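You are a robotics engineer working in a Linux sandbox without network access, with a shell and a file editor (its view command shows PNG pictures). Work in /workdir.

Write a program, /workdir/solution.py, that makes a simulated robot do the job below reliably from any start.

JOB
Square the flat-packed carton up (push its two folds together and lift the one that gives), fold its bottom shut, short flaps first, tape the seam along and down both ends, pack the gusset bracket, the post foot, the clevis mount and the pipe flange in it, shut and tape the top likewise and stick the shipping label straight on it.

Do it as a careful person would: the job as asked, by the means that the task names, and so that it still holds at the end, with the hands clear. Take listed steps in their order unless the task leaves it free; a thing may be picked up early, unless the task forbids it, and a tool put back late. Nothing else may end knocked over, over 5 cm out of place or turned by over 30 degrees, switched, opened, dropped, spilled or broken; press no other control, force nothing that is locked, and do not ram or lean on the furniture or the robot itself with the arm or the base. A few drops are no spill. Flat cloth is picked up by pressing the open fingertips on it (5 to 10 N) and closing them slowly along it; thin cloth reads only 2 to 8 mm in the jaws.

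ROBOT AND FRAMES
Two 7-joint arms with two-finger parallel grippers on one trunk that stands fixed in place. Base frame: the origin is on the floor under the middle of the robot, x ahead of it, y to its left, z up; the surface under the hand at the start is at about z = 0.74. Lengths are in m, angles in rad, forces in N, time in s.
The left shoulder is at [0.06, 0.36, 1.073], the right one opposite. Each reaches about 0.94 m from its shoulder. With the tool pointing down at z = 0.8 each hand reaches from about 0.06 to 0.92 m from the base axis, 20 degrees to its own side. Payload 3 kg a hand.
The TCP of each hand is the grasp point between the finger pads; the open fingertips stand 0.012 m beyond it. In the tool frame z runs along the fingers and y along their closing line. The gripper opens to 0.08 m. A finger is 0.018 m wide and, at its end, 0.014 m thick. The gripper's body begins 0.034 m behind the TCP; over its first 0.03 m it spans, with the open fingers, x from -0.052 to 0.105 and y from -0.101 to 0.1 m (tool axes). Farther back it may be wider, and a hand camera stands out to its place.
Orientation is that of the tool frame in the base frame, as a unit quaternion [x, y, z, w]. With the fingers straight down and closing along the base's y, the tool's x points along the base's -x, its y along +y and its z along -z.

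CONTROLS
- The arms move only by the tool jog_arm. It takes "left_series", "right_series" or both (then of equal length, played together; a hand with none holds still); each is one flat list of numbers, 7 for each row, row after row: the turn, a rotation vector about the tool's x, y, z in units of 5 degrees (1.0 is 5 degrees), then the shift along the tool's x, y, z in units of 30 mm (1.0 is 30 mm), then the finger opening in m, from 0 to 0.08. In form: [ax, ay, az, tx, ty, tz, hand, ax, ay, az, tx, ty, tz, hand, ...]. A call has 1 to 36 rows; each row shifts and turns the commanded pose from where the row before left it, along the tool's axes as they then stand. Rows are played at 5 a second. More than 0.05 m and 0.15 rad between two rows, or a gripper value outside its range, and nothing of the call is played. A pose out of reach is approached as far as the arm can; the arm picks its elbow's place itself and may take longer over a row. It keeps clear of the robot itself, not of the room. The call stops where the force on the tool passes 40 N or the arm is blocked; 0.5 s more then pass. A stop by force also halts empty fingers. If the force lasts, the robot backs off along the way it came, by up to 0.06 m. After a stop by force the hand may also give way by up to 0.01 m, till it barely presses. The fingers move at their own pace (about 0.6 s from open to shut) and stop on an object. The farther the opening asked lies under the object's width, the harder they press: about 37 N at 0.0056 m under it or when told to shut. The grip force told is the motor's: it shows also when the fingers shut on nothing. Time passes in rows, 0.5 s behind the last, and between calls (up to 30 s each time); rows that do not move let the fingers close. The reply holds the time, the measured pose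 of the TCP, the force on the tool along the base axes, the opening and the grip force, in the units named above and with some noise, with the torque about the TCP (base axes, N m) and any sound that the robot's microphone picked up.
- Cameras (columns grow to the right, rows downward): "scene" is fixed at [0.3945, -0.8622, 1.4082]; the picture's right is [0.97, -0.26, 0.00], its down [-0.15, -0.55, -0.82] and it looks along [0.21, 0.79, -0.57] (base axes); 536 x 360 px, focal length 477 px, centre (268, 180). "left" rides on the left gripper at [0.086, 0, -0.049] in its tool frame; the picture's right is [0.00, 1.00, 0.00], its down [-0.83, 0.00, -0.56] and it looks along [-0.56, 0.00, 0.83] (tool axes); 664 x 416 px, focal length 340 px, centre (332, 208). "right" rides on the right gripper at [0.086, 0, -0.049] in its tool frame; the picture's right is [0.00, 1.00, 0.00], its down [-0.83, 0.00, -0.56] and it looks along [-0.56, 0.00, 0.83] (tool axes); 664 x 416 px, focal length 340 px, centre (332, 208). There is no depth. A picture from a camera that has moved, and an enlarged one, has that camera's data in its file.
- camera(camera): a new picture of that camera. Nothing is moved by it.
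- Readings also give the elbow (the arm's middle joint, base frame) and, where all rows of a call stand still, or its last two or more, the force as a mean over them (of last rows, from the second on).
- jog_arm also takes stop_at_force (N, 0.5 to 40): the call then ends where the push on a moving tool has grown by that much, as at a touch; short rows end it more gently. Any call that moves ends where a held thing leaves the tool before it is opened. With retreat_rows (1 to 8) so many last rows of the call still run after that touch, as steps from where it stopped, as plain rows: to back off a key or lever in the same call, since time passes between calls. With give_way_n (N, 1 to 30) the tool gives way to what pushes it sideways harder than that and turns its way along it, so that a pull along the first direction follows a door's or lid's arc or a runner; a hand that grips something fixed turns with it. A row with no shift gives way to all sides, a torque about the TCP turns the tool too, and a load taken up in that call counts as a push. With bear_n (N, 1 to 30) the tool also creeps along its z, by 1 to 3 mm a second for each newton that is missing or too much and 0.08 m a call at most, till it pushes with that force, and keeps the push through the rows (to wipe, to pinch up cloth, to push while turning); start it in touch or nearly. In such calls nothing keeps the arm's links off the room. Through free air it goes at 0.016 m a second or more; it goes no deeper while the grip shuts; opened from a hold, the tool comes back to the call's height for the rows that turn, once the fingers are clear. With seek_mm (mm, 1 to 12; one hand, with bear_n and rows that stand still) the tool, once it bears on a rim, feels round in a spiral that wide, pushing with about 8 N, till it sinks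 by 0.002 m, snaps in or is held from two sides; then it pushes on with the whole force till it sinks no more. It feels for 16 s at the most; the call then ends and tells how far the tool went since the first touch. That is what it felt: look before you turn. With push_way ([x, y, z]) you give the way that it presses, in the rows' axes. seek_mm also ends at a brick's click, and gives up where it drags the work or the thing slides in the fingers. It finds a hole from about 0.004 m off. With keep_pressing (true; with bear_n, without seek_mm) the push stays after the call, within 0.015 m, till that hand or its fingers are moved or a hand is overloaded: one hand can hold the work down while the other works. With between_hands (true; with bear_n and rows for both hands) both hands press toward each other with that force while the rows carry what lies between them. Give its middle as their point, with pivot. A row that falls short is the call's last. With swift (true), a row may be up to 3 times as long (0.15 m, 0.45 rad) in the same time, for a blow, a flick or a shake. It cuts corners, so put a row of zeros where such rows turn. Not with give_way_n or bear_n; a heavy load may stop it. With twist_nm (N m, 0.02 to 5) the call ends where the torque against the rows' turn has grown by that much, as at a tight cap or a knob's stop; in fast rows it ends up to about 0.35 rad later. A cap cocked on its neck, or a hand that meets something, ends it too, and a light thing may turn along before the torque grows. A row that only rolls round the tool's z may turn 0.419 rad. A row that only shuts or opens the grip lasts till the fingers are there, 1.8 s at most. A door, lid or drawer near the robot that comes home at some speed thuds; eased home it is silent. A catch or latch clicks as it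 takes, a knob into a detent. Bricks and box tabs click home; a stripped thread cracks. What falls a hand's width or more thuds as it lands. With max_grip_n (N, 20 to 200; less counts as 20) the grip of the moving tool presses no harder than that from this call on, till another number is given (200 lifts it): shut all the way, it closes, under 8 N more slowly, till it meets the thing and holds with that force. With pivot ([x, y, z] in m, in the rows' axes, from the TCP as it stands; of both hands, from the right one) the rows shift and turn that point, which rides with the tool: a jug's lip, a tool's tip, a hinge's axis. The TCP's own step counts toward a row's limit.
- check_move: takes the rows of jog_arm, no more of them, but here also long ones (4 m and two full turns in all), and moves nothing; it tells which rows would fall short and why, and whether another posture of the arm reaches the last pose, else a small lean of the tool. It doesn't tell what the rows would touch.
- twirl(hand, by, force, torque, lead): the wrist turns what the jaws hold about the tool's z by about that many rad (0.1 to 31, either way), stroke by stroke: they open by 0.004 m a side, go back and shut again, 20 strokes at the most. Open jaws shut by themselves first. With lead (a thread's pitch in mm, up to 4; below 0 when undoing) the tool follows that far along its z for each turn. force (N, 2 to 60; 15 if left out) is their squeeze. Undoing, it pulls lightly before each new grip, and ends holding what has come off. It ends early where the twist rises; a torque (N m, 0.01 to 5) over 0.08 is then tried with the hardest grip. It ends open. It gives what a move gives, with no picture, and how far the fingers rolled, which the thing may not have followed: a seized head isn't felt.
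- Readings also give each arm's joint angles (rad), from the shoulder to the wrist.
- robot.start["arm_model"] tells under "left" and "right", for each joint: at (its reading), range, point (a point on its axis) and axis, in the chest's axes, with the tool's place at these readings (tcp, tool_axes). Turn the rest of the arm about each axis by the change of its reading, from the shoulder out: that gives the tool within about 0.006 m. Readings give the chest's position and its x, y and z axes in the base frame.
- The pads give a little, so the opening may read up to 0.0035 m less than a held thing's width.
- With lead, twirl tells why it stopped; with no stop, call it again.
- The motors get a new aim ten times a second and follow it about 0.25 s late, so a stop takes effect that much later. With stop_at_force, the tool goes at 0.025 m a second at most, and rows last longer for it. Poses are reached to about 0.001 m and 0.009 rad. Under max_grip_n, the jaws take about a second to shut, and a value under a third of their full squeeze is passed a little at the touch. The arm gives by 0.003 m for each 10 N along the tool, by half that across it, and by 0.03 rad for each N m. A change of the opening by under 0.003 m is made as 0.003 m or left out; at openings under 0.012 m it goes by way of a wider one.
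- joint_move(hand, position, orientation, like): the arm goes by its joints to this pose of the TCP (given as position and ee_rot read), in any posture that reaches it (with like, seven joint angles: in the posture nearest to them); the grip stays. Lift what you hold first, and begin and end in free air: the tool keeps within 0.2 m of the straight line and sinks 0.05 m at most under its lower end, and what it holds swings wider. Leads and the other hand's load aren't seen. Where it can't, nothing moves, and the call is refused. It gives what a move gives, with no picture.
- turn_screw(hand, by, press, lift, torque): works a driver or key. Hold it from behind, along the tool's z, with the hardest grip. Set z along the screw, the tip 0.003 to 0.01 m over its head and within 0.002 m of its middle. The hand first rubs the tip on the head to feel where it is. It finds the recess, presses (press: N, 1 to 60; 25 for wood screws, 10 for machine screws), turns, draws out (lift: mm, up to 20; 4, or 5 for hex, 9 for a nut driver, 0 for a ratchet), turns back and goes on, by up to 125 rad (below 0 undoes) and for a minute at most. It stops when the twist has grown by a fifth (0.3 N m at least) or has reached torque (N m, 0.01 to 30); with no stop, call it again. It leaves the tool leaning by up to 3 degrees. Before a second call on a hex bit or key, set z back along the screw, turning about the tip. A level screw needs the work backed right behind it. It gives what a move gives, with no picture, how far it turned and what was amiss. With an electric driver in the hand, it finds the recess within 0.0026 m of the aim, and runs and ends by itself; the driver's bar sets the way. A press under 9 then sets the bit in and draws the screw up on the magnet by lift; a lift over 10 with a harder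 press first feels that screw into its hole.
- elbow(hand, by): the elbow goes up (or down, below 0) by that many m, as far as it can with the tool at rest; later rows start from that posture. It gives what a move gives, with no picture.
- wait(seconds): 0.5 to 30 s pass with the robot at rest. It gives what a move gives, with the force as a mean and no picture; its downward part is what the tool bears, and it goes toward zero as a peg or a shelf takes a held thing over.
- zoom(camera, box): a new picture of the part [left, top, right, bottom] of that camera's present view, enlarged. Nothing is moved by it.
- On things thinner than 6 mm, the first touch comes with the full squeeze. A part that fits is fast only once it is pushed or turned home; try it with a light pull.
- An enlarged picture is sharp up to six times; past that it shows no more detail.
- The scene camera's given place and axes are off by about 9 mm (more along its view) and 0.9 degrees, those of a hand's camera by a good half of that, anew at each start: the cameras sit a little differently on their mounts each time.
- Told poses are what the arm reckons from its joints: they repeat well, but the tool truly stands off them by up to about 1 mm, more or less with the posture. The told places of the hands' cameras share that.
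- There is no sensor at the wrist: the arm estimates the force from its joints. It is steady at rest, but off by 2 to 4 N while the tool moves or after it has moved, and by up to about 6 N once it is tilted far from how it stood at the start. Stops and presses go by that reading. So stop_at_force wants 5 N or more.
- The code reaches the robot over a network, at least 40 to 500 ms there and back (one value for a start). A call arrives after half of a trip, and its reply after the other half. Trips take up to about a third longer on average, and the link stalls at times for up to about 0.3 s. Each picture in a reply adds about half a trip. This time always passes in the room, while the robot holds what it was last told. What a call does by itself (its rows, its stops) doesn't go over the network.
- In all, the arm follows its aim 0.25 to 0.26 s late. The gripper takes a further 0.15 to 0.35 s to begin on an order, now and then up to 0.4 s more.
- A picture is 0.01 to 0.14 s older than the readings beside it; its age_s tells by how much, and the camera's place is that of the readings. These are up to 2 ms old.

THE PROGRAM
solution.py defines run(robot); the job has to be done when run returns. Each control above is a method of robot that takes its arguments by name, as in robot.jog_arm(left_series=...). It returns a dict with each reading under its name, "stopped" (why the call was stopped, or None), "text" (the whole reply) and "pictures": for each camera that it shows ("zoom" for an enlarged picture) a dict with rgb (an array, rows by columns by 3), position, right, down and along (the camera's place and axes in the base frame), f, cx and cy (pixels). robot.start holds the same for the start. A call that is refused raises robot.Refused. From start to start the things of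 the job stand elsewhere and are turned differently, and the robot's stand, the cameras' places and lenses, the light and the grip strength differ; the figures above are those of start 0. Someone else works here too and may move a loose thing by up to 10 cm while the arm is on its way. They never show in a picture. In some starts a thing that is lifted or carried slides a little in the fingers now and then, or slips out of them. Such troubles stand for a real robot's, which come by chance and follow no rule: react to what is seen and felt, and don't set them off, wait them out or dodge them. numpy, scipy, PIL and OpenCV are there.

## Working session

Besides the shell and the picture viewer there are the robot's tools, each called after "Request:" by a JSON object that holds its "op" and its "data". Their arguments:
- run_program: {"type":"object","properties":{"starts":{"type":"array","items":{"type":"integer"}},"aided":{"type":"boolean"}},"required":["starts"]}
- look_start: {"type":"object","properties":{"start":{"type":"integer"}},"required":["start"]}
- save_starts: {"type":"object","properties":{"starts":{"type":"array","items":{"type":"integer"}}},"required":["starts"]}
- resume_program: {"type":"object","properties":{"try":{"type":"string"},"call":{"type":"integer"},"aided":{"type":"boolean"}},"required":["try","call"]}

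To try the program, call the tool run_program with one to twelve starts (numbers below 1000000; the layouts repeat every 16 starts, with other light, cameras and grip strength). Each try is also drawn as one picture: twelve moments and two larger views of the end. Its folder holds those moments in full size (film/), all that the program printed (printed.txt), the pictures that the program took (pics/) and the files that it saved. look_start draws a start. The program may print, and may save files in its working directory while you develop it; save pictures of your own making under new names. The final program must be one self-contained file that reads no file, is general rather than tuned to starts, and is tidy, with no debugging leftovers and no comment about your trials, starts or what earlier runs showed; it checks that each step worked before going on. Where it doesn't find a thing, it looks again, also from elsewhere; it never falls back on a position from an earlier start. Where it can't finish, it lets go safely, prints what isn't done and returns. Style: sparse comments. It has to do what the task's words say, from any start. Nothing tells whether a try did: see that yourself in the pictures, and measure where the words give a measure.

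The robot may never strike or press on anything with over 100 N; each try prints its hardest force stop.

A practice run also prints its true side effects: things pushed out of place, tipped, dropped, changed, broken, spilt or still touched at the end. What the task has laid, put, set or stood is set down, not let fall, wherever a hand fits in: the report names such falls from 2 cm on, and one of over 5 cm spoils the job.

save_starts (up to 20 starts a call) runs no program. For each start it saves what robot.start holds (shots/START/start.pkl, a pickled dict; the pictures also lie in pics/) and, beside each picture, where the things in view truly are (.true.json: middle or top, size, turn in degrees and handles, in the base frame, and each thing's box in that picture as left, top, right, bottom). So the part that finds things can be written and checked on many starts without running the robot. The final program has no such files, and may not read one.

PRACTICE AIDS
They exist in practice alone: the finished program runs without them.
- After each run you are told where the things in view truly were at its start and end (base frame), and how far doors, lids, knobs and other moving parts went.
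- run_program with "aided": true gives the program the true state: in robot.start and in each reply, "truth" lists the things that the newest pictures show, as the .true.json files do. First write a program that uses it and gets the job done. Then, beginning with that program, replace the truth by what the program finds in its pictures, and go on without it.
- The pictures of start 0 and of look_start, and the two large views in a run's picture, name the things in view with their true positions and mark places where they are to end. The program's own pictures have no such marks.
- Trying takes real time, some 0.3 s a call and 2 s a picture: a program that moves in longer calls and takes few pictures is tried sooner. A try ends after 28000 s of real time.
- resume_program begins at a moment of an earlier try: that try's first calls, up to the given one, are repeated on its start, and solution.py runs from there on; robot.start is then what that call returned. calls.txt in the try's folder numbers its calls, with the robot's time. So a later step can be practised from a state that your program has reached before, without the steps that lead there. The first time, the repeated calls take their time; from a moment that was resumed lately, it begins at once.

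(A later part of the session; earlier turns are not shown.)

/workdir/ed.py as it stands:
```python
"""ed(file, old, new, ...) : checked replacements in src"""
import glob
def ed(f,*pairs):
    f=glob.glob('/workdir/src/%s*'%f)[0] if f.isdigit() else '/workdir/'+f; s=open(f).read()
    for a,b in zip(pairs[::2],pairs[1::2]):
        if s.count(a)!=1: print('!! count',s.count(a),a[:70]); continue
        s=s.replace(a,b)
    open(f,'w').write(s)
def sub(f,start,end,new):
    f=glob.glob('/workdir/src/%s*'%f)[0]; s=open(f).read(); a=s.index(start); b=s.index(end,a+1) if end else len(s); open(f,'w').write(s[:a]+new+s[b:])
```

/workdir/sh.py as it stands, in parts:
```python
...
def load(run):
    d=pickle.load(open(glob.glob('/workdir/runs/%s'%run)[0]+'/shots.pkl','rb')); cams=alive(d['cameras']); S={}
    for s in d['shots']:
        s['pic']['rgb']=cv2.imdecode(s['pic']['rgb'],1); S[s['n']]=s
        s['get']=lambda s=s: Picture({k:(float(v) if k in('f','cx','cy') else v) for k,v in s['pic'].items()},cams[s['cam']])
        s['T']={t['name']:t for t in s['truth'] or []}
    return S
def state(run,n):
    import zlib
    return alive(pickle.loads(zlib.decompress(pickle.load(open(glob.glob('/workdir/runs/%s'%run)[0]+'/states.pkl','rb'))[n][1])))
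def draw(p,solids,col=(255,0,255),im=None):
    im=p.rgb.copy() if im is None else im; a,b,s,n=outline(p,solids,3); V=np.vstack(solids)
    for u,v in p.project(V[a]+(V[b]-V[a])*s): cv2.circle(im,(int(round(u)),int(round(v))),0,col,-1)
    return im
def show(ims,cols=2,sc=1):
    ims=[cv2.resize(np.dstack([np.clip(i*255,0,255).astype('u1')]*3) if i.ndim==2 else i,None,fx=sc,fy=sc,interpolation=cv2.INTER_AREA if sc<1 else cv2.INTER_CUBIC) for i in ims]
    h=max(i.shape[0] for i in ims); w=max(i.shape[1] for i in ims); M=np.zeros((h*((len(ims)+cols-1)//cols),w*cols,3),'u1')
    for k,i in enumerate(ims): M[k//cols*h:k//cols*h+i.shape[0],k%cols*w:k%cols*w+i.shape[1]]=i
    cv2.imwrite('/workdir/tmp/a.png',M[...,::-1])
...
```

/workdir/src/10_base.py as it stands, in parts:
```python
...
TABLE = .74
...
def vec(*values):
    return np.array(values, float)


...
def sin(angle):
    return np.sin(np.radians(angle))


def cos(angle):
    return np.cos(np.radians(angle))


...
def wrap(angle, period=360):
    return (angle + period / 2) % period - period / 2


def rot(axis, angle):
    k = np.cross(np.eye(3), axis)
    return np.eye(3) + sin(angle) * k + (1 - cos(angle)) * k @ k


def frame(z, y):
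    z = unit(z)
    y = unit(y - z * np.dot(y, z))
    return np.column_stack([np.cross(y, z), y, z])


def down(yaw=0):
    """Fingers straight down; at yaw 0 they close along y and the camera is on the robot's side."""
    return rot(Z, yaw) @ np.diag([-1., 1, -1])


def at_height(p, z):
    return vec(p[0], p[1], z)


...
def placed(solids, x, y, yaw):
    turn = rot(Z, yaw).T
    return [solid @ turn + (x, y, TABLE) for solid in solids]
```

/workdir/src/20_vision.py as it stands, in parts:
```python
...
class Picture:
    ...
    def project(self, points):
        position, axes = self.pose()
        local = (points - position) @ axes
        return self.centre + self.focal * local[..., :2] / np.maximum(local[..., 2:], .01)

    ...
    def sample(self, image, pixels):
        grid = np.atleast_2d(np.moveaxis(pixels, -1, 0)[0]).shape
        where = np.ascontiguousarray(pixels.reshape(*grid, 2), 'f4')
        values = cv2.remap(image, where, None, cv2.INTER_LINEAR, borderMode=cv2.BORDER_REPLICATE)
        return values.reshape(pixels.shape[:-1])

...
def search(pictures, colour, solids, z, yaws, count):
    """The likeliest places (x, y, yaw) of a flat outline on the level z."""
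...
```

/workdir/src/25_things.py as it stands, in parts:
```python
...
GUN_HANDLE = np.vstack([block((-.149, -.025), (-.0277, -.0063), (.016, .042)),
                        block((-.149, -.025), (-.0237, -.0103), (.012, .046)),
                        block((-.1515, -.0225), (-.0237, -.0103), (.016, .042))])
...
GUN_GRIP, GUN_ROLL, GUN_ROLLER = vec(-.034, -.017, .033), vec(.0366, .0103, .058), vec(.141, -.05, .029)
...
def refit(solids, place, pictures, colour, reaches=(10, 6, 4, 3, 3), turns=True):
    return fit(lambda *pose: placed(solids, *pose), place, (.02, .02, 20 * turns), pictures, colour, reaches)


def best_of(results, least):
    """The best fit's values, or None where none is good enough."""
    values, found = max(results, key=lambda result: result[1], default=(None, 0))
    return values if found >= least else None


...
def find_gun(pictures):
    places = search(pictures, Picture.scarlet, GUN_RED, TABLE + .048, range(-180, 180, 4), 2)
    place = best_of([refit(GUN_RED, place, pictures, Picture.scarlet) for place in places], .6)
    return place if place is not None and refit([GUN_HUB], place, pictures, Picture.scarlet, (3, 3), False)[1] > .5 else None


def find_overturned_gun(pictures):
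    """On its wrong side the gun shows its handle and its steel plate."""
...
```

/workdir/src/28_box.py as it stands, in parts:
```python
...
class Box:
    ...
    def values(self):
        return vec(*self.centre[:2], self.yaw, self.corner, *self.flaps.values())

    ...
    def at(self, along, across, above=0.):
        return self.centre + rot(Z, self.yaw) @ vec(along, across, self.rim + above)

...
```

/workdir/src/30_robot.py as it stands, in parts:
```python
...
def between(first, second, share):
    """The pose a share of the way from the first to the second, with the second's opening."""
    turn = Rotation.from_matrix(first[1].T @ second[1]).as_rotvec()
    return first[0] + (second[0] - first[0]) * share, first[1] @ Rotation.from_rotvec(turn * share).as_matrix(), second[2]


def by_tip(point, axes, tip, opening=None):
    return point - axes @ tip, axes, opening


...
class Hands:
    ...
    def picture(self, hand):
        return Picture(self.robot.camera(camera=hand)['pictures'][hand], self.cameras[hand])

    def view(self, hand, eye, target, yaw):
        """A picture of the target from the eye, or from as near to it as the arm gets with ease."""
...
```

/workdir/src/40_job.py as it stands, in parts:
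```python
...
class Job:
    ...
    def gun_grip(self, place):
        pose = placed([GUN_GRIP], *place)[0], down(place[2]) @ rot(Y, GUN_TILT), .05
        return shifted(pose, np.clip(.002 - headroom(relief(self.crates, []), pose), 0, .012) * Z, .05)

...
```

View /workdir/runs/079_start49/film.png

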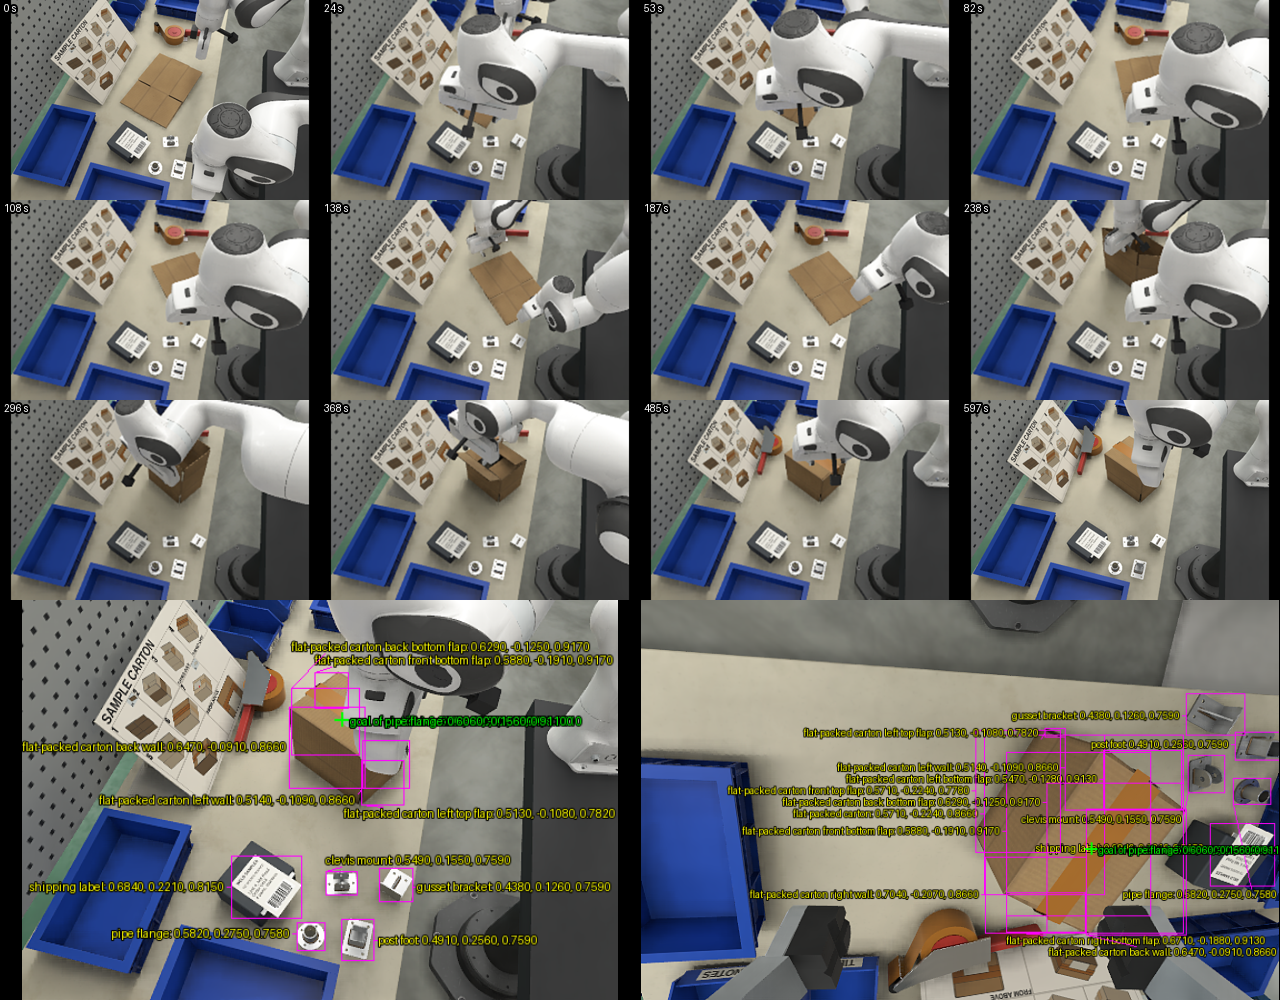

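View /workdir/runs/079_start41/film.png

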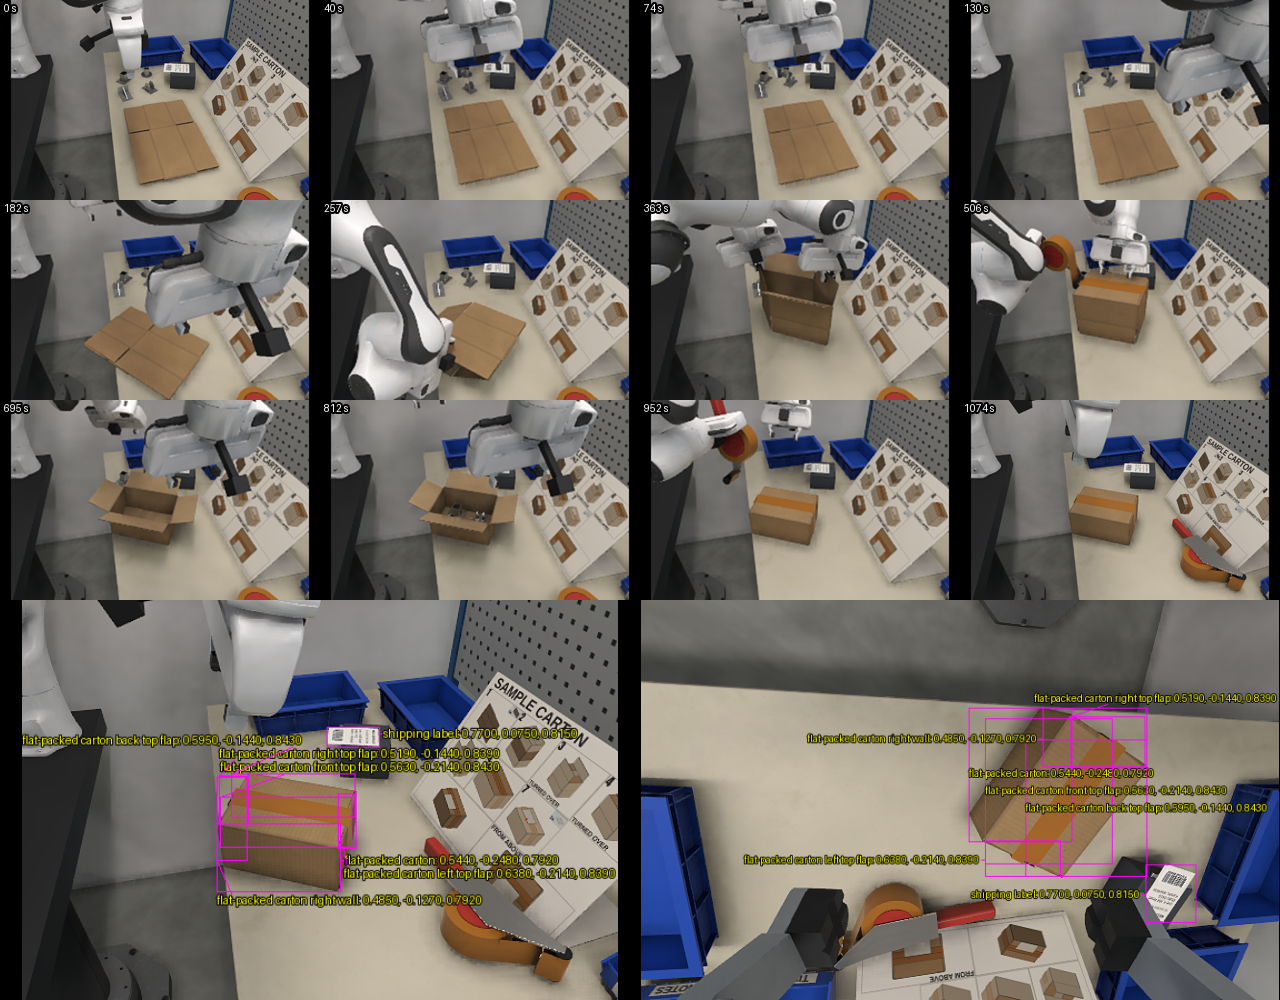

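```bash
cd /workdir && grep -h "droop" runs/079_start{41,49}/log.txt | cut -c1-150; grep -n "GUN\b\|GUN_\|HANDLE" src/25_things.py | head -20; cat > tmp/g1.py <<'E'
exec(open('/workdir/sh.py').read())
for run,n,row in (('079_start41',516,11),('079_start49',238,12)):
    j=state(run,n); b=j.box; print(run,'rest',j.gun_rest.round(3),'edge',j.edge,b.values()[:3].round(3))
    roller=vec(-.175,-.033,0)
    A=by_tip(b.at(.08,-.15,.1), rot(Z,b.yaw)@frame(Y,X), roller,0)
    point=j.gun_grip(j.gun_rest)[0]; B=(point+.3*Z,down(j.gun_rest[2]),0)
    ang=np.degrees(Rotation.from_matrix(A[1].T@B[1]).magnitude()); N=int(np.ceil(ang/6)); print('rows',N,'angle',ang)
    for k in range(0,N+1,2):
        p,R,_=between(A,B,k/N); print(k,p.round(3),'nose',(p+R@roller).round(3),'roll',(p+R@vec(-.07,.027,0)).round(3))
    S=load(run)
    for s in S.values():
        for k,t in s['T'].items():
            if 'poster' in k or 'board' in k or 'sign' in k: print(t)
        break
E
python3 tmp/g1.py
```

```text
259 t470  droop -9.9 (array([-32.,  17.,  -1.]), np.float64(-1.8), 0) grip 42.2
498 t904  droop -9.5 (array([-34.,  17.,  -2.]), np.float64(-3.4), 0) grip 41.2
221 t411  droop -11.1 (array([-34.,  17.,  -3.]), np.float64(-5.0), 0) grip 39.0
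92:GUN_HANDLE = np.vstack([block((-.149, -.025), (-.0277, -.0063), (.016, .042)),
95:GUN_HUB = cylinder(.0366, .0103, .0367, (.052, .053))
96:GUN_RED = [GUN_HANDLE, GUN_HUB]
97:GUN_OVERTURNED = [GUN_HANDLE * (1, -1, 1),
99:GUN_GRIP, GUN_ROLL, GUN_ROLLER = vec(-.034, -.017, .033), vec(.0366, .0103, .058), vec(.141, -.05, .029)
100:GUN_TILT, HANDLE = 11, .022
122:    places = search(pictures, Picture.scarlet, GUN_RED, TABLE + .048, range(-180, 180, 4), 2)
123:    place = best_of([refit(GUN_RED, place, pictures, Picture.scarlet) for place in places], .6)
124:    return place if place is not None and refit([GUN_HUB], place, pictures, Picture.scarlet, (3, 3), False)[1] > .5 else None
132:    places = search(pictures, colour, GUN_OVERTURNED, TABLE + .052, range(-180, 180, 4), 4)
133:    results = [refit(GUN_OVERTURNED, place, pictures, colour, (14, 10, 6, 4, 3)) for place in places]
134:    return best_of([result for result in results if refit(GUN_OVERTURNED[:1], result[0], pictures, Picture.scarlet, (3,))[1] > .3], .45)
079_start41 rest [ 0.757 -0.592 -6.188] edge 0.44600000000000023 [  0.578  -0.179 -29.14 ]
rows 23 angle 134.02587775290405
0 [ 0.603 -0.365  1.119] nose [ 0.575 -0.349  0.944] roll [ 0.627 -0.378  1.049]
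2 [ 0.614 -0.386  1.115] nose [ 0.597 -0.397  0.938] roll [ 0.644 -0.405  1.049]
4 [ 0.624 -0.407  1.111] nose [ 0.623 -0.444  0.936] roll [ 0.662 -0.43   1.05 ]
6 [ 0.634 -0.428  1.107] nose [ 0.652 -0.487  0.94 ] roll [ 0.679 -0.454  1.053]
8 [ 0.644 -0.449  1.103] nose [ 0.683 -0.527  0.948] roll [ 0.697 -0.475  1.056]
10 [ 0.655 -0.469  1.099] nose [ 0.715 -0.562  0.959] roll [ 0.713 -0.495  1.06 ]
12 [ 0.665 -0.49   1.095] nose [ 0.747 -0.592  0.974] roll [ 0.729 -0.512  1.063]
14 [ 0.675 -0.511  1.091] nose [ 0.779 -0.616  0.991] roll [ 0.744 -0.528  1.067]
16 [ 0.685 -0.532  1.087] nose [ 0.809 -0.634  1.009] roll [ 0.758 -0.543  1.07 ]
18 [ 0.695 -0.553  1.083] nose [ 0.837 -0.647  1.029] roll [ 0.77  -0.556  1.072]
20 [ 0.706 -0.574  1.079] nose [ 0.861 -0.654  1.047] roll [ 0.78  -0.568  1.074]
22 [ 0.716 -0.595  1.075] nose [ 0.882 -0.657  1.065] roll [ 0.79  -0.58   1.074]
079_start49 rest [ 0.638 -0.462 10.296] edge 0.4040000000000002 [  0.606  -0.16  -28.122]
rows 25 angle 144.16407306125726
0 [ 0.635 -0.346  1.192] nose [ 0.606 -0.33   1.017] roll [ 0.659 -0.358  1.122]
2 [ 0.633 -0.357  1.182] nose [ 0.619 -0.365  1.005] roll [ 0.665 -0.374  1.117]
4 [ 0.631 -0.368  1.173] nose [ 0.635 -0.399  0.997] roll [ 0.671 -0.388  1.112]
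6 [ 0.628 -0.379  1.163] nose [ 0.653 -0.429  0.994] roll [ 0.676 -0.4    1.109]
8 [ 0.626 -0.39   1.154] nose [ 0.673 -0.455  0.995] roll [ 0.681 -0.41   1.107]
10 [ 0.624 -0.401  1.144] nose [ 0.694 -0.477  0.999] roll [ 0.685 -0.419  1.105]
12 [ 0.622 -0.412  1.135] nose [ 0.715 -0.493  1.006] roll [ 0.688 -0.426  1.103]
14 [ 0.62  -0.424  1.125] nose [ 0.734 -0.505  1.016] roll [ 0.69  -0.431  1.101]
16 [ 0.617 -0.435  1.116] nose [ 0.751 -0.511  1.027] roll [ 0.69  -0.435  1.098]
18 [ 0.615 -0.446  1.106] nose [ 0.765 -0.513  1.038] roll [ 0.689 -0.438  1.094]
20 [ 0.613 -0.457  1.097] nose [ 0.776 -0.51   1.05 ] roll [ 0.686 -0.44   1.09 ]
22 [ 0.611 -0.468  1.087] nose [ 0.783 -0.503  1.061] roll [ 0.681 -0.442  1.084]
24 [ 0.608 -0.479  1.078] nose [ 0.786 -0.492  1.069] roll [ 0.675 -0.445  1.077]
```

```bash
cd /workdir && sed -n 88,140p src/25_things.py; cat > tmp/g2.py <<'E'
exec(open('/workdir/sh.py').read())
ims=[]
for run,n0 in (('079_start41',521),('079_start49',243)):
    S=load(run); ns=[n for n in S if n>n0]
    print(run,[(n,S[n]['cam'],[k for k in S[n]['T'] if 'gun' in k]) for n in ns][:10])
    for n in ns:
        for k,t in S[n]['T'].items():
            if 'gun' in k: print(n,t); 
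    ims+=[S[n]['pic']['rgb'] for n in ns[:9] if S[n]['cam']=='right'][:6]
show(ims,3,.7)
E
python3 tmp/g2.py | cut -c1-260 | head -20
```

```text
                         180, (0, 0, .035), .028, 0, (.042, .035), 15),
    'pipe flange': Kind([cylinder(0, 0, .027, (0, .004)), cylinder(0, 0, .0133, (0, .036))],
                        0, (0, 0, .036), .027, 0, (-.042, -.018), 0),
}
GUN_HANDLE = np.vstack([block((-.149, -.025), (-.0277, -.0063), (.016, .042)),
                        block((-.149, -.025), (-.0237, -.0103), (.012, .046)),
                        block((-.1515, -.0225), (-.0237, -.0103), (.016, .042))])
GUN_HUB = cylinder(.0366, .0103, .0367, (.052, .053))
GUN_RED = [GUN_HANDLE, GUN_HUB]
GUN_OVERTURNED = [GUN_HANDLE * (1, -1, 1),
                  np.array([(x, y, .057) for x, y in ((-.04, -.019), (-.04, .035), (.141, .06), (.146, .045), (.072, -.019))])]
GUN_GRIP, GUN_ROLL, GUN_ROLLER = vec(-.034, -.017, .033), vec(.0366, .0103, .058), vec(.141, -.05, .029)
GUN_TILT, HANDLE = 11, .022
LABEL = [block((-.057, .057), (-.038, .038), (.0748, .075))]
FEEDER = [block((-.033, .085), (-.06, .06), (0, .075))] + LABEL


def refit(solids, place, pictures, colour, reaches=(10, 6, 4, 3, 3), turns=True):
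    return fit(lambda *pose: placed(solids, *pose), place, (.02, .02, 20 * turns), pictures, colour, reaches)


def best_of(results, least):
    """The best fit's values, or None where none is good enough."""
    values, found = max(results, key=lambda result: result[1], default=(None, 0))
    return values if found >= least else None


def find_flat_carton(pictures, least=.7):
    sheet = [block((0, LONG + SHORT), (-.125, .125), [0])]
    places = search(pictures, Picture.card, sheet, TABLE + .008, range(-177, 0, 3), 1)
    return best_of([fit(lying_carton, place, (.02, .02, 5), pictures, Picture.card) for place in places], least)


def find_gun(pictures):
    places = search(pictures, Picture.scarlet, GUN_RED, TABLE + .048, range(-180, 180, 4), 2)
    place = best_of([refit(GUN_RED, place, pictures, Picture.scarlet) for place in places], .6)
    return place if place is not None and refit([GUN_HUB], place, pictures, Picture.scarlet, (3, 3), False)[1] > .5 else None


def find_overturned_gun(pictures):
    """On its wrong side the gun shows its handle and its steel plate."""
    def colour(picture):
        return np.maximum(picture.scarlet(), picture.metal())

    places = search(pictures, colour, GUN_OVERTURNED, TABLE + .052, range(-180, 180, 4), 4)
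    results = [refit(GUN_OVERTURNED, place, pictures, colour, (14, 10, 6, 4, 3)) for place in places]
    return best_of([result for result in results if refit(GUN_OVERTURNED[:1], result[0], pictures, Picture.scarlet, (3,))[1] > .3], .45)


def gun_droop(picture):
    """How far the held gun has turned nose down in the fingers, from where its handle's edges converge."""
    rows = np.arange(150, 330, 3)
    patches = cv2.connectedComponents((picture.scarlet() > .2).astype('u1'))[1][rows]
079_start41 [(524, 'right', []), (527, 'left', ['red tape gun']), (528, 'right', ['red tape gun']), (531, 'right', ['red tape gun']), (534, 'right', []), (537, 'right', ['red tape gun']), (540, 'right', ['red tape gun']), (543, 'right', []), (546, 'left', []),
527 {'name': 'red tape gun', 'centre': [0.831, -0.392, 0.767], 'size': [0.307, 0.125, 0.058], 'yaw': -83.0, 'tilt': 176, 'foot_top_z': [0.727, 0.808], 'handles': [[0.836, -0.297, 0.761]]}
528 {'name': 'red tape gun', 'centre': [0.831, -0.392, 0.767], 'size': [0.307, 0.125, 0.058], 'yaw': -83.0, 'tilt': 176, 'foot_top_z': [0.727, 0.808], 'handles': [[0.836, -0.297, 0.761]]}
531 {'name': 'red tape gun', 'centre': [0.831, -0.392, 0.767], 'size': [0.307, 0.125, 0.058], 'yaw': -83.0, 'tilt': 176, 'foot_top_z': [0.727, 0.808], 'handles': [[0.836, -0.297, 0.761]]}
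537 {'name': 'red tape gun', 'centre': [0.831, -0.392, 0.767], 'size': [0.307, 0.125, 0.058], 'yaw': -83.0, 'tilt': 176, 'foot_top_z': [0.727, 0.808], 'handles': [[0.836, -0.297, 0.761]]}
540 {'name': 'red tape gun', 'centre': [0.831, -0.392, 0.767], 'size': [0.307, 0.125, 0.058], 'yaw': -83.0, 'tilt': 176, 'foot_top_z': [0.727, 0.808], 'handles': [[0.836, -0.297, 0.761]]}
550 {'name': 'red tape gun', 'centre': [0.831, -0.392, 0.767], 'size': [0.307, 0.125, 0.058], 'yaw': -83.0, 'tilt': 176, 'foot_top_z': [0.727, 0.808], 'handles': [[0.836, -0.297, 0.761]]}
556 {'name': 'red tape gun', 'centre': [0.831, -0.392, 0.767], 'size': [0.307, 0.125, 0.058], 'yaw': -83.0, 'tilt': 176, 'foot_top_z': [0.727, 0.808], 'handles': [[0.836, -0.297, 0.761]]}
559 {'name': 'red tape gun', 'centre': [0.831, -0.392, 0.767], 'size': [0.307, 0.125, 0.058], 'yaw': -83.0, 'tilt': 176, 'foot_top_z': [0.727, 0.808], 'handles': [[0.836, -0.297, 0.761]]}
569 {'name': 'red tape gun', 'centre': [0.831, -0.392, 0.767], 'size': [0.307, 0.125, 0.058], 'yaw': -83.0, 'tilt': 176, 'foot_top_z': [0.727, 0.808], 'handles': [[0.836, -0.297, 0.761]]}
575 {'name': 'red tape gun', 'centre': [0.831, -0.392, 0.767], 'size': [0.307, 0.125, 0.058], 'yaw': -83.0, 'tilt': 176, 'foot_top_z': [0.727, 0.808], 'handles': [[0.836, -0.297, 0.761]]}
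578 {'name': 'red tape gun', 'centre': [0.831, -0.392, 0.767], 'size': [0.307, 0.125, 0.058], 'yaw': -83.0, 'tilt': 176, 'foot_top_z': [0.727, 0.808], 'handles': [[0.836, -0.297, 0.761]]}
079_start49 [(246, 'right', []), (249, 'left', []), (250, 'right', []), (253, 'right', []), (257, 'right', []), (260, 'right', []), (263, 'right', []), (266, 'right', []), (270, 'left', []), (274, 'right', [])]
```

View /workdir/tmp/a.png

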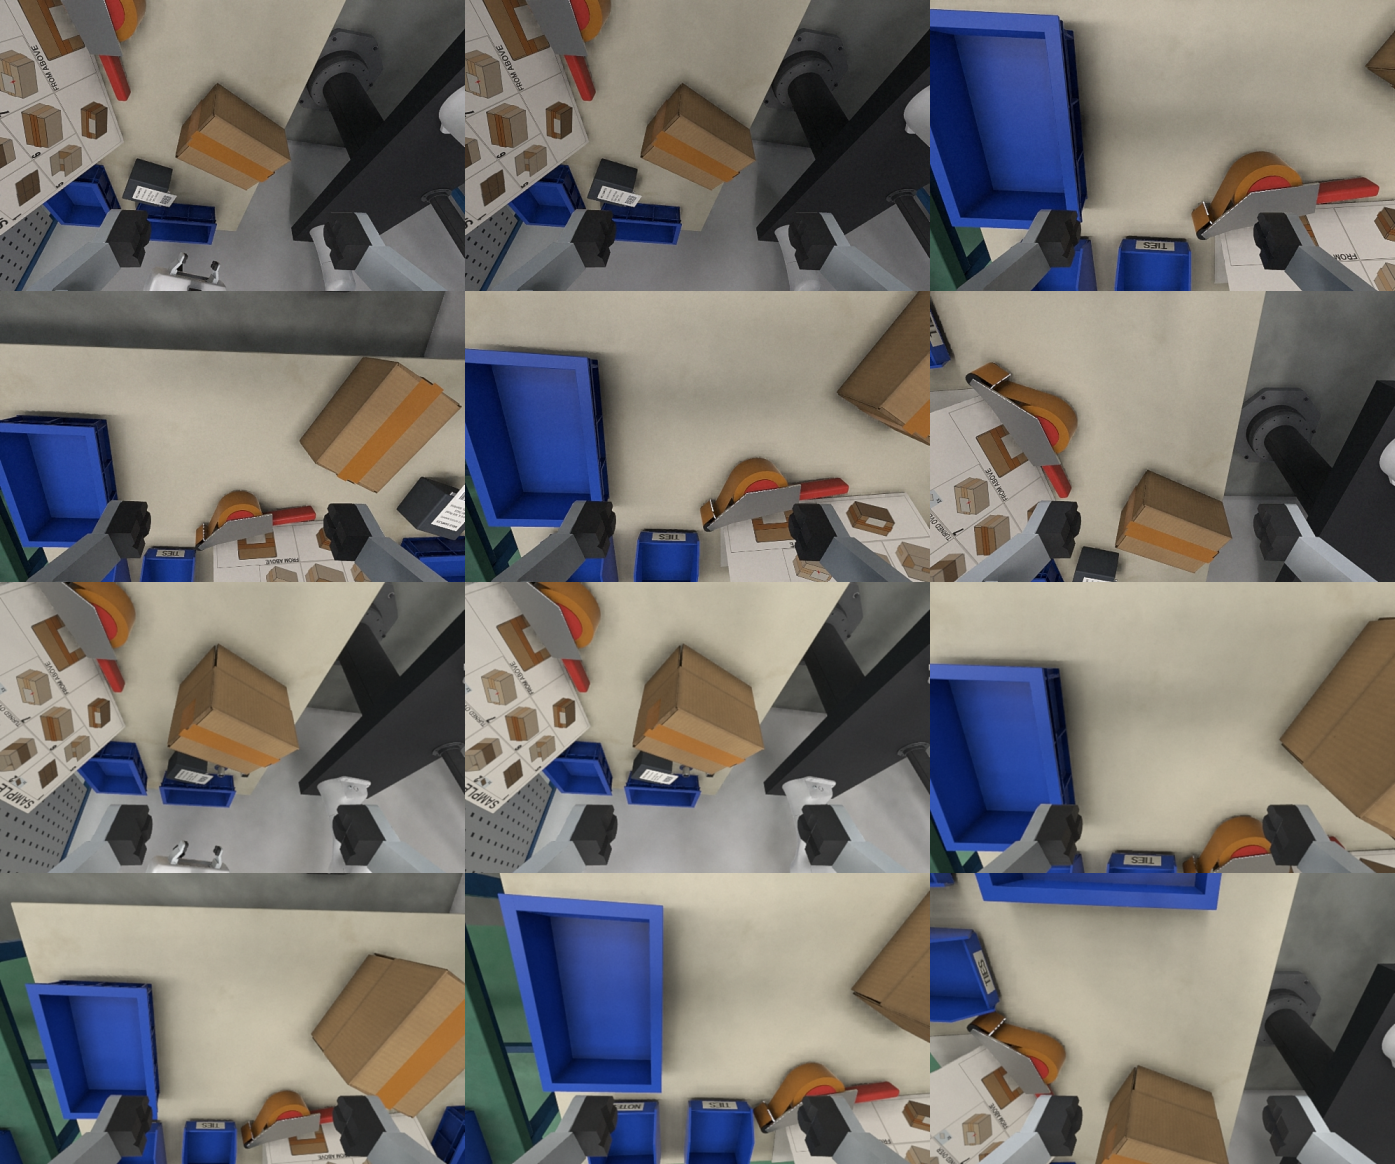

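```bash
cd /workdir && cat src/20_vision.py
```

```text
# ---------------------------------------------------------------- pictures and outline fitting

class Camera:
    """What is learned about a camera: its colour of the bare table and its error (shift, turn, its arm's offset)."""
    SPREAD = .005, .005, .009, .007, .007, .007, .0012, .0012

    def __init__(self):
        self.mount = np.zeros(8)
        self.tint = None


class Picture:
    def __init__(self, shot, camera):
        self.camera = camera
        self.rgb = shot['rgb']
        self.focal, self.centre = shot['f'], vec(shot['cx'], shot['cy']) - .5
        self.told = vec(*shot['position']), np.column_stack([shot['right'], shot['down'], shot['along']])
        smooth = cv2.GaussianBlur(self.rgb.astype('f4'), (0, 0), .8)
        log, clipped = np.log(smooth + 6), ramp(smooth, 243, 250)
        self.light, warm, red = log[..., 1], log[..., 0] - log[..., 2], log[..., 0] - log[..., 1]
        if camera.tint is None:
            camera.tint = self.table_tint(warm, red, clipped.max(axis=2))
        warm, self.red = warm - camera.tint[0], red - camera.tint[1]
        # Where the table is overexposed it reads too pale.
        table_blue = np.percentile(smooth[..., 2][abs(warm) <= max(.04, abs(warm).min())], 90)
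        warm += clipped[..., 0] * np.maximum(.45 * warm - 1.45 * self.red, 0)
        self.warm = warm + clipped[..., 1] * ramp(smooth[..., 2] / table_blue, 1.3, 1.2) * np.maximum(-warm, 0)

    def table_tint(self, warm, red, clipped):
        """The palest of the common colours where the table must be; the other one is the card's."""
        pixels = self.project(block(np.arange(.56, .76, .003), np.arange(-.65, .3, .003), [TABLE]))
        warm, red, clipped, light = (self.sample(image, pixels[self.shows(pixels)]) for image in (warm, red, clipped, self.light))
        pale = (light > np.percentile(light, 90) - .5) & (warm > -.2) & (clipped < .5)
        pale &= warm < np.percentile(warm[pale], 15) + .2
        count, bins = np.histogram(warm[pale], np.arange(-.2, .5, .01))
        table = pale & (abs(warm - bins[np.convolve(count, [1, 2, 3, 2, 1], 'same').argmax()] - .005) < .03)
        return float(np.median(warm[table])), float(np.median(red[table]))

    def pose(self):
        (position, axes), mount = self.told, self.camera.mount
        return position + axes @ mount[:3] + at_height(mount[6:], 0), axes @ Rotation.from_rotvec(mount[3:6]).as_matrix()

    def project(self, points):
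        position, axes = self.pose()
        local = (points - position) @ axes
        return self.centre + self.focal * local[..., :2] / np.maximum(local[..., 2:], .01)

    def on_level(self, pixels, z):
        position, axes = self.pose()
        flat = (np.asarray(pixels, float) - self.centre) / self.focal
        rays = flat @ axes[:, :2].T + axes[:, 2]
        return position + rays * (z - position[2]) / np.minimum(rays[..., 2:], -1e-3)

    def shows(self, pixels, margin=3):
        height, width = self.light.shape
        u, v = pixels[..., 0], pixels[..., 1]
        aside, below = np.moveaxis((pixels - self.centre) / self.focal, -1, 0)
        fingers = (below > .27) & (abs(aside) > .3) & (abs(aside) < .9)
        return (u > margin) & (u < width - margin) & (v > margin) & (v < height - margin) & ~fingers

    def sample(self, image, pixels):
        grid = np.atleast_2d(np.moveaxis(pixels, -1, 0)[0]).shape
        where = np.ascontiguousarray(pixels.reshape(*grid, 2), 'f4')
        values = cv2.remap(image, where, None, cv2.INTER_LINEAR, borderMode=cv2.BORDER_REPLICATE)
        return values.reshape(pixels.shape[:-1])

    def card(self):
        return ramp(self.warm, 0, .4) * ramp(self.red, .55, .4)

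    def plain(self):
        return ramp(self.warm, .35, .05)

    def metal(self):
        return np.maximum(ramp(self.warm, 0, -.12) * ramp(self.warm, -.7, -.5), self.glare())

    def glare(self):
        return ramp(self.rgb.min(axis=2).astype('f4'), 240, 252)

    def scarlet(self):
        return ramp(self.red - .55 * self.warm, .05, .3) * ramp(self.red, .2, .5)

    def blue(self):
        return ramp(self.warm, -.6, -.9)

    def bare(self):
        return ramp(abs(self.warm), .13, .04)

    def paper(self):
        usual = np.median(self.light[abs(self.warm) <= max(.04, abs(self.warm).min())])
        white = np.maximum(ramp(self.warm, 0, -.07) * ramp(np.exp(self.light - usual), .5, 1.3), self.glare())
        return cv2.morphologyEx(white.astype('f4'), cv2.MORPH_CLOSE, np.ones((5, 5)))


def ramp(values, zero, one):
    return np.clip((values - zero) / (one - zero), 0, 1)


def outline(picture, solids, spacing=4):
    """Points on the joint silhouette of convex solids: vertex pairs, shares between them, outward normals."""
    pixels = picture.project(np.vstack(solids))
    starts = np.cumsum([0] + [len(solid) for solid in solids])
    hulls = [a + cv2.convexHull(pixels[a:b].astype('f4'), returnPoints=False)[:, 0] for a, b in zip(starts, starts[1:])]
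    first, second = np.concatenate(hulls), np.concatenate([np.roll(hull, -1) for hull in hulls])
    sides = pixels[second] - pixels[first]
    lengths = np.linalg.norm(sides, axis=1) + 1e-9
    normals = np.column_stack([sides[:, 1], -sides[:, 0]]) / lengths[:, None]
    counts = np.diff(np.round(np.r_[0, np.cumsum(np.minimum(lengths, 900))] / spacing)).astype(int)
    side = np.repeat(np.arange(len(first)), counts)
    share = np.concatenate([(np.arange(n) + .5) / max(n, 1) for n in counts])
    points = pixels[first[side]] + sides[side] * share[:, None]
    beyond = (points + .02 * normals[side]) @ normals.T - np.sum(pixels[first] * normals, axis=1)
    cover = np.maximum.reduceat(beyond, np.cumsum([0] + [len(hull) for hull in hulls[:-1]]), axis=1)
    keep = (cover > 0).all(axis=1) & picture.shows(points)
    return first[side[keep]], second[side[keep]], share[keep, None], normals[side[keep]]


def find_edges(picture, image, points, normals, reach):
    """Along each normal, how far off the image steps down, and by how much."""
    steps = np.arange(-reach - 3, reach + 3.1, .5)
    profile = picture.sample(image, points[:, None] + normals[:, None] * steps[:, None])
    kernel = np.float32([[1, 1, 1, 1, .8, .5, 0, -.5, -.8, -1, -1, -1, -1]]) / 5.3
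    drop = cv2.filter2D(profile, -1, kernel)
    best = 6 + (drop * np.exp(-.3 * (steps / reach) ** 2))[:, 6:-6].argmax(axis=1)
    before, peak, after = (drop[np.arange(len(best)), best + k] for k in (-1, 0, 1))
    fine = np.clip((after - before) / np.maximum(4 * peak - 2 * before - 2 * after, 1e-6), -.5, .5)
    return steps[best] + .5 * fine, peak


def fit(shape, guess, spread, pictures, colour, reaches=(12, 8, 5, 3, 3), cameras=()):
    """Fits shape(*values) to the outlines in the pictures, and with it the mounts of the given cameras.

    Gives the values and the share of the outline that was found where they put it."""
    size = len(guess)
    prior = np.concatenate([guess] + [np.zeros(8) for _ in cameras])
    spread = np.concatenate([spread] + [Camera.SPREAD for _ in cameras])
    values = np.concatenate([guess] + [camera.mount for camera in cameras]).astype(float)
    images = [colour(picture) for picture in pictures]
    free = np.flatnonzero(spread)

    def positions(values, marks):
        for k, camera in enumerate(cameras):
            camera.mount = values[size + 8 * k:size + 8 * k + 8]
        corners = np.vstack(shape(*values[:size]))
        return [picture.project(corners[a] + (corners[b] - corners[a]) * share)
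                for picture, (a, b, share, _) in zip(pictures, marks)]

    def across(values, marks):
        return np.concatenate([np.sum(p * mark[3], axis=1) for p, mark in zip(positions(values, marks), marks)])

    found = 0.
    for reach in reaches:
        marks = [outline(picture, shape(*values[:size])) for picture in pictures]
        edges = [find_edges(picture, image, points, mark[3], reach) for picture, image, points, mark
                 in zip(pictures, images, positions(values, marks), marks) if len(points)]
        if not edges:
            return values[:size], 0.
        miss, strength = np.hstack(edges)
        now = across(values, marks)
        slopes = np.column_stack([across(values + np.eye(len(values))[k] * spread[k] / 100, marks) - now
                                  for k in free]) * 100
        change = np.zeros(len(free))
        for scale in (reach / 2, reach / 3, reach / 4, reach / 4):
            weight = ramp(strength, .15, .5) / (1 + ((miss - slopes @ change) / scale) ** 2) ** 2 / scale ** 2 / 4
            weighted = slopes.T * weight
            change = np.linalg.solve(weighted @ slopes + np.eye(len(free)),
                                     weighted @ miss - (values - prior)[free] / spread[free])
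        values[free] += change * spread[free]
        found = np.mean((strength > .25) & (abs(miss - slopes @ change) < 1.5))
        positions(values, marks)
    corners = np.vstack(shape(*values[:size]))
    return values[:size], found * max(picture.shows(picture.project(corners)).mean() for picture in pictures)


def rough_fit(shape, guess, spans, pictures, colour):
    """Varies one value after another within its span until the shape covers the colour best."""
    images = [cv2.resize(colour(picture) - .5, None, fx=.5, fy=.5, interpolation=cv2.INTER_AREA) for picture in pictures]

    def cover(values):
        total, solids = 0., shape(*values)
        for picture, image in zip(pictures, images):
            mask = np.zeros(image.shape, 'u1')
            for solid in solids:
                cv2.fillConvexPoly(mask, cv2.convexHull((picture.project(solid) * 4).astype('i4')), 1, shift=3)
            total += image[mask > 0].sum()
        return total - 25 * np.sum(abs(values - guess)[free] / np.array(spans)[free])

    values, free = np.array(guess, float), np.flatnonzero(spans)
    for scale in (1, .6, .3, .15):
        for k in free:
            values = max((values + np.eye(len(values))[k] * spans[k] * scale * n for n in np.linspace(-1, 1, 9)), key=cover)
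    return values


CELL = .003
MAP = np.stack(np.meshgrid(np.arange(.2, 1.1, CELL), np.arange(-.9, .6, CELL), indexing='ij'), -1)


def cell(points):
    index = np.round((points[..., :2] - MAP[0, 0]) / CELL).astype(int)
    return np.clip(index[..., 0], 0, MAP.shape[0] - 1), np.clip(index[..., 1], 0, MAP.shape[1] - 1)


def from_above(pictures, colour, z):
    """The pictures' colour laid on the level z; NaN where a picture doesn't show it."""
    layers = []
    for picture in pictures:
        pixels = picture.project(np.dstack([MAP, np.full(MAP.shape[:2], z)]))
        layers.append(np.ma.masked_where(~picture.shows(pixels), picture.sample(colour(picture), pixels)))
    return np.ma.array(layers)


def stencil(solids, origin, shape):
    mask = np.zeros(shape, 'u1')
    for solid in solids:
        corners = np.round((solid[:, 1::-1] - origin[::-1]) / CELL * 8).astype('i4')
        cv2.fillConvexPoly(mask, cv2.convexHull(corners), 1, shift=3)
    return mask


def search(pictures, colour, solids, z, yaws, count):
    """The likeliest places (x, y, yaw) of a flat outline on the level z."""
    view = from_above(pictures, colour, z).mean(axis=0).filled(0).astype('f4')
    radius = int(max(np.linalg.norm(solid[:, :2], axis=1).max() for solid in solids) / CELL)
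    rim = 3 + radius // 20
    half, brush = radius + rim + 2, np.ones((2 * rim + 1,) * 2)
    scores = []
    for yaw in yaws:
        mask = stencil(placed(solids, 0, 0, yaw), -vec(half, half) * CELL, (2 * half + 1,) * 2)
        inner, outer = mask - cv2.erode(mask, brush), cv2.dilate(mask, brush) - mask
        scores.append(cv2.filter2D(view, -1, inner / inner.sum() - outer / outer.sum()))
    best, places = np.max(scores, axis=0), []
    for _ in range(count):
        spot = np.unravel_index(best.argmax(), best.shape)
        if best[spot] < .25:
            break
        places.append(vec(*MAP[spot], yaws[np.argmax([score[spot] for score in scores])]))
        best[np.linalg.norm(MAP - MAP[spot], axis=2) < .04] = 0
    return places
```

```bash
cd /workdir && cat > tmp/e1.py <<'E'
exec(open('/workdir/ed.py').read())
sub('25','GUN_OVERTURNED = ','GUN_GRIP, GUN_ROLL',"""GUN_STUB = [np.minimum(GUN_HANDLE, (-.04, 1, 1)) * (1, -1, 1)]
""")
sub('25','def find_overturned_gun','def gun_droop','''def find_overturned_gun(pictures):
    """On its wrong side the gun's steel plate leaves a stub of the handle and a crescent of the roll in view."""
    middle = GUN_STUB[0].mean(axis=0)
    crescent = np.array([(.0366 + .046 * cos(angle), -.0103 - .046 * sin(angle), .053) for angle in range(40, 141, 10)])
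    results = []
    for x, y, yaw in search(pictures, Picture.scarlet, [GUN_STUB[0] - middle], TABLE + .04, range(-90, 90, 4), 2):
        for turned in (yaw, wrap(yaw + 180)):
            guess = vec(x, y, turned) - at_height(rot(Z, turned) @ middle, 0)
            place, found = refit(GUN_STUB, guess, pictures, Picture.scarlet)
            rim = placed([crescent], *place)[0]
            if max(np.mean(picture.sample(picture.warm, picture.project(rim)) > .7) for picture in pictures) > .7:
                results.append((place, found))
    return best_of(results, .55)


''')
E
python3 tmp/e1.py; sed -n 92,102p src/25_things.py; cat > tmp/g3.py <<'E'
exec(open('/workdir/sh.py').read())
import time
def test(run,ns=None,lo=0):
    S=load(run)
    for n,s in S.items():
        if n<lo or 'look_for_gun' not in s['where'] : continue
        p=s['get'](); t=s['T'].get('red tape gun'); a=find_overturned_gun([p]); b=find_gun([p])
        print(run,n,'over',None if a is None else a.round(3),'up',None if b is None else b.round(3),t and (t['centre'][:2],t['yaw'],t['tilt']))
test('079_start41',lo=521); test('079_start49',lo=243)
for r in sorted(glob.glob('/workdir/runs/07[78]*')):
    try: test(os.path.basename(r))
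    except Exception as e: print(r,e)
E
python3 tmp/g3.py | cut -c1-150
```

```text
GUN_HANDLE = np.vstack([block((-.149, -.025), (-.0277, -.0063), (.016, .042)),
                        block((-.149, -.025), (-.0237, -.0103), (.012, .046)),
                        block((-.1515, -.0225), (-.0237, -.0103), (.016, .042))])
GUN_HUB = cylinder(.0366, .0103, .0367, (.052, .053))
GUN_RED = [GUN_HANDLE, GUN_HUB]
GUN_STUB = [np.minimum(GUN_HANDLE, (-.04, 1, 1)) * (1, -1, 1)]
GUN_GRIP, GUN_ROLL, GUN_ROLLER = vec(-.034, -.017, .033), vec(.0366, .0103, .058), vec(.141, -.05, .029)
GUN_TILT, HANDLE = 11, .022
LABEL = [block((-.057, .057), (-.038, .038), (.0748, .075))]
FEEDER = [block((-.033, .085), (-.06, .06), (0, .075))] + LABEL

079_start41 531 over [  0.832  -0.403 -80.73 ] up None ([0.831, -0.392], -83.0, 176)
079_start41 534 over None up None None
079_start41 537 over [  0.831  -0.402 -79.978] up None ([0.831, -0.392], -83.0, 176)
079_start41 540 over [  0.832  -0.406 -79.329] up None ([0.831, -0.392], -83.0, 176)
079_start41 543 over None up None None
079_start41 546 over None up None None
079_start41 550 over [  0.832  -0.403 -80.724] up None ([0.831, -0.392], -83.0, 176)
079_start41 553 over None up None None
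079_start41 556 over [  0.831  -0.402 -80.11 ] up None ([0.831, -0.392], -83.0, 176)
079_start41 559 over [  0.832  -0.406 -79.378] up None ([0.831, -0.392], -83.0, 176)
079_start41 562 over None up None None
079_start41 565 over None up None None
079_start41 569 over [  0.832  -0.403 -80.434] up None ([0.831, -0.392], -83.0, 176)
079_start41 572 over None up None None
079_start41 575 over [  0.831  -0.402 -80.008] up None ([0.831, -0.392], -83.0, 176)
079_start41 578 over [  0.831  -0.406 -79.711] up None ([0.831, -0.392], -83.0, 176)
079_start41 581 over None up None None
079_start41 584 over None up None None
079_start49 253 over None up None None
079_start49 257 over None up None None
079_start49 260 over None up None None
079_start49 263 over None up None None
079_start49 266 over [  0.877  -0.275 -79.493] up None None
079_start49 270 over [  0.874  -0.276 -81.039] up None None
079_start49 274 over None up None None
079_start49 278 over None up None None
079_start49 281 over None up None None
079_start49 284 over None up None None
079_start49 287 over [  0.877  -0.276 -79.687] up None None
079_start49 290 over [  0.874  -0.276 -81.446] up None None
079_start49 294 over None up None None
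079_start49 298 over None up None None
079_start49 301 over None up None None
079_start49 304 over None up None None
079_start49 307 over [  0.878  -0.275 -79.462] up None None
079_start49 310 over [  0.874  -0.276 -81.266] up None None
077_start12 214 over None up None ([0.491, -0.184], -37.0, 176)
077_start12 218 over None up None None
077_start12 221 over None up None None
077_start12 224 over None up None None
077_start12 227 over None up None None
077_start12 230 over None up None None
077_start12 243 over [ 0.562 -0.438 14.983] up None ([0.561, -0.439], 16.0, 176)
077_start12 247 over [ 0.56  -0.437 16.897] up None ([0.561, -0.439], 16.0, 176)
078_start12 214 over None up None ([0.491, -0.184], -37.0, 176)
078_start12 218 over None up None None
078_start12 230 over [ 0.553 -0.438 13.681] up None ([0.553, -0.439], 15.0, 176)
078_start12 248 over None up [ 0.59  -0.448 13.75 ] ([0.59, -0.449], 14.0, 0)
078_start12 260 over None up [ 0.565 -0.439 16.202] ([0.564, -0.439], 17.0, 0)
```

```bash
cd /workdir && cat > tmp/g4.py <<'E'
exec(open('/workdir/sh.py').read())
ims=[]
for run,ns in (('077_start12',(214,227)),('079_start49',(266,270,260,257))):
    S=load(run)
    for n in ns:
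        p=S[n]['get'](); middle = GUN_STUB[0].mean(axis=0); im=p.rgb.copy()
        crescent = np.array([(.0366 + .046 * cos(angle), -.0103 - .046 * sin(angle), .053) for angle in range(40, 141, 10)])
        for x,y,yaw in search([p], Picture.scarlet, [GUN_STUB[0] - middle], TABLE + .04, range(-90, 90, 4), 2):
            for turned in (yaw, wrap(yaw + 180)):
                guess = vec(x, y, turned) - at_height(rot(Z, turned) @ middle, 0)
                place, found = refit(GUN_STUB, guess, [p], Picture.scarlet)
                px=p.project(placed([crescent], *place)[0]); print(n,place.round(3),round(found,2),p.sample(p.warm,px).round(1))
                im=draw(p,placed(GUN_STUB,*place),im=im)
                for u,v in px: cv2.circle(im,(int(u),int(v)),1,(0,255,0),-1)
        ims.append(im)
show(ims,2,1)
E
python3 tmp/g4.py | cut -c1-150
```

```text
214 [  0.57   -0.289 -35.517] 0.24 [-0.  0.  0.  0.  0.  0.  0.  0.  0.  0.  0.]
214 [  0.435  -0.151 144.577] 0.23 [0.  0.  0.  0.1 0.8 0.8 0.9 1.  0.9 0.9 0.9]
214 [  0.535  -0.264 -35.84 ] 0.15 [0. 0. 0. 0. 0. 0. 0. 0. 0. 0. 0.]
214 [  0.426  -0.114 132.997] 0.05 [0.  0.  0.  0.8 0.8 0.9 0.9 0.9 0.9 0.9 0.9]
227 [  0.491  -0.189 -39.124] 0.56 [0.4 0.4 0.5 0.4 0.4 0.3 0.3 0.2 0.2 0.2 0.2]
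227 [  0.365  -0.042 140.843] 0.54 [-0.1 -0.1 -0.1 -0.   0.   0.   0.   0.   0.   0.   0. ]
227 [  0.457  -0.164 -40.441] 0.32 [0.3 0.2 0.2 0.3 0.  0.  0.  0.  0.  0.  0. ]
227 [  0.322  -0.02  144.066] 0.26 [-0.1 -0.1 -0.1 -0.1 -0.1 -0.1 -0.1 -0.1 -0.1 -0.1 -0.1]
266 [  0.877  -0.275 -79.493] 0.78 [1.1 1.1 1.1 1.1 1.1 1.1 1.1 1.1 1.1 1.1 1.1]
266 [  0.875  -0.082 100.799] 0.75 [-0.1 -0.1 -0.1  0.3  0.3  0.3  0.3  0.2  0.2  0.4  0.4]
266 [  0.864  -0.424 -79.817] 0.14 [-0.2 -0.2 -0.2 -0.2 -0.2 -0.1 -0.1 -0.1 -0.1 -0.2 -0.2]
266 [ 0.864 -0.23  99.997] 0.13 [-0.1 -0.1 -0.  -0.1 -0.1 -0.1 -0.1 -0.1 -0.1  0.2  0.4]
270 [  0.874  -0.276 -81.039] 0.92 [1.1 1.  1.  1.  1.  1.1 1.  0.9 0.9 0.9 1. ]
270 [ 0.878 -0.084 98.879] 0.94 [ 0.   0.3  0.3  0.3  0.3  0.1 -0.  -0.   0.4  0.4  0.4]
270 [  0.872  -0.269 -81.885] 0.72 [1.  1.  1.  1.  1.  1.  1.  0.9 0.5 0.5 0.5]
270 [  0.872  -0.061 100.343] 0.58 [-0.1 -0.1 -0.1 -0.1 -0.   0.3  0.3  0.3  0.3  0.3  0.3]
257 [  0.859  -0.383 -79.823] 0.18 [-0.  0. -0.  0. -0. -0. -0.  0.  0.  0.  0.]
257 [  0.857  -0.187 100.437] 0.19 [-0.2 -0.1 -0.1 -0.1 -0.2 -0.2 -0.2 -0.2 -0.2 -0.2 -0.2]
257 [  0.867  -0.434 -80.245] 0.24 [-0. -0. -0. -0. -0. -0. -0. -0. -0. -0.  0.]
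257 [  0.868  -0.243 100.012] 0.24 [-0.2 -0.1 -0.1 -0.1 -0.1 -0.1 -0.1 -0.1  0.1  0.4  0.3]
```

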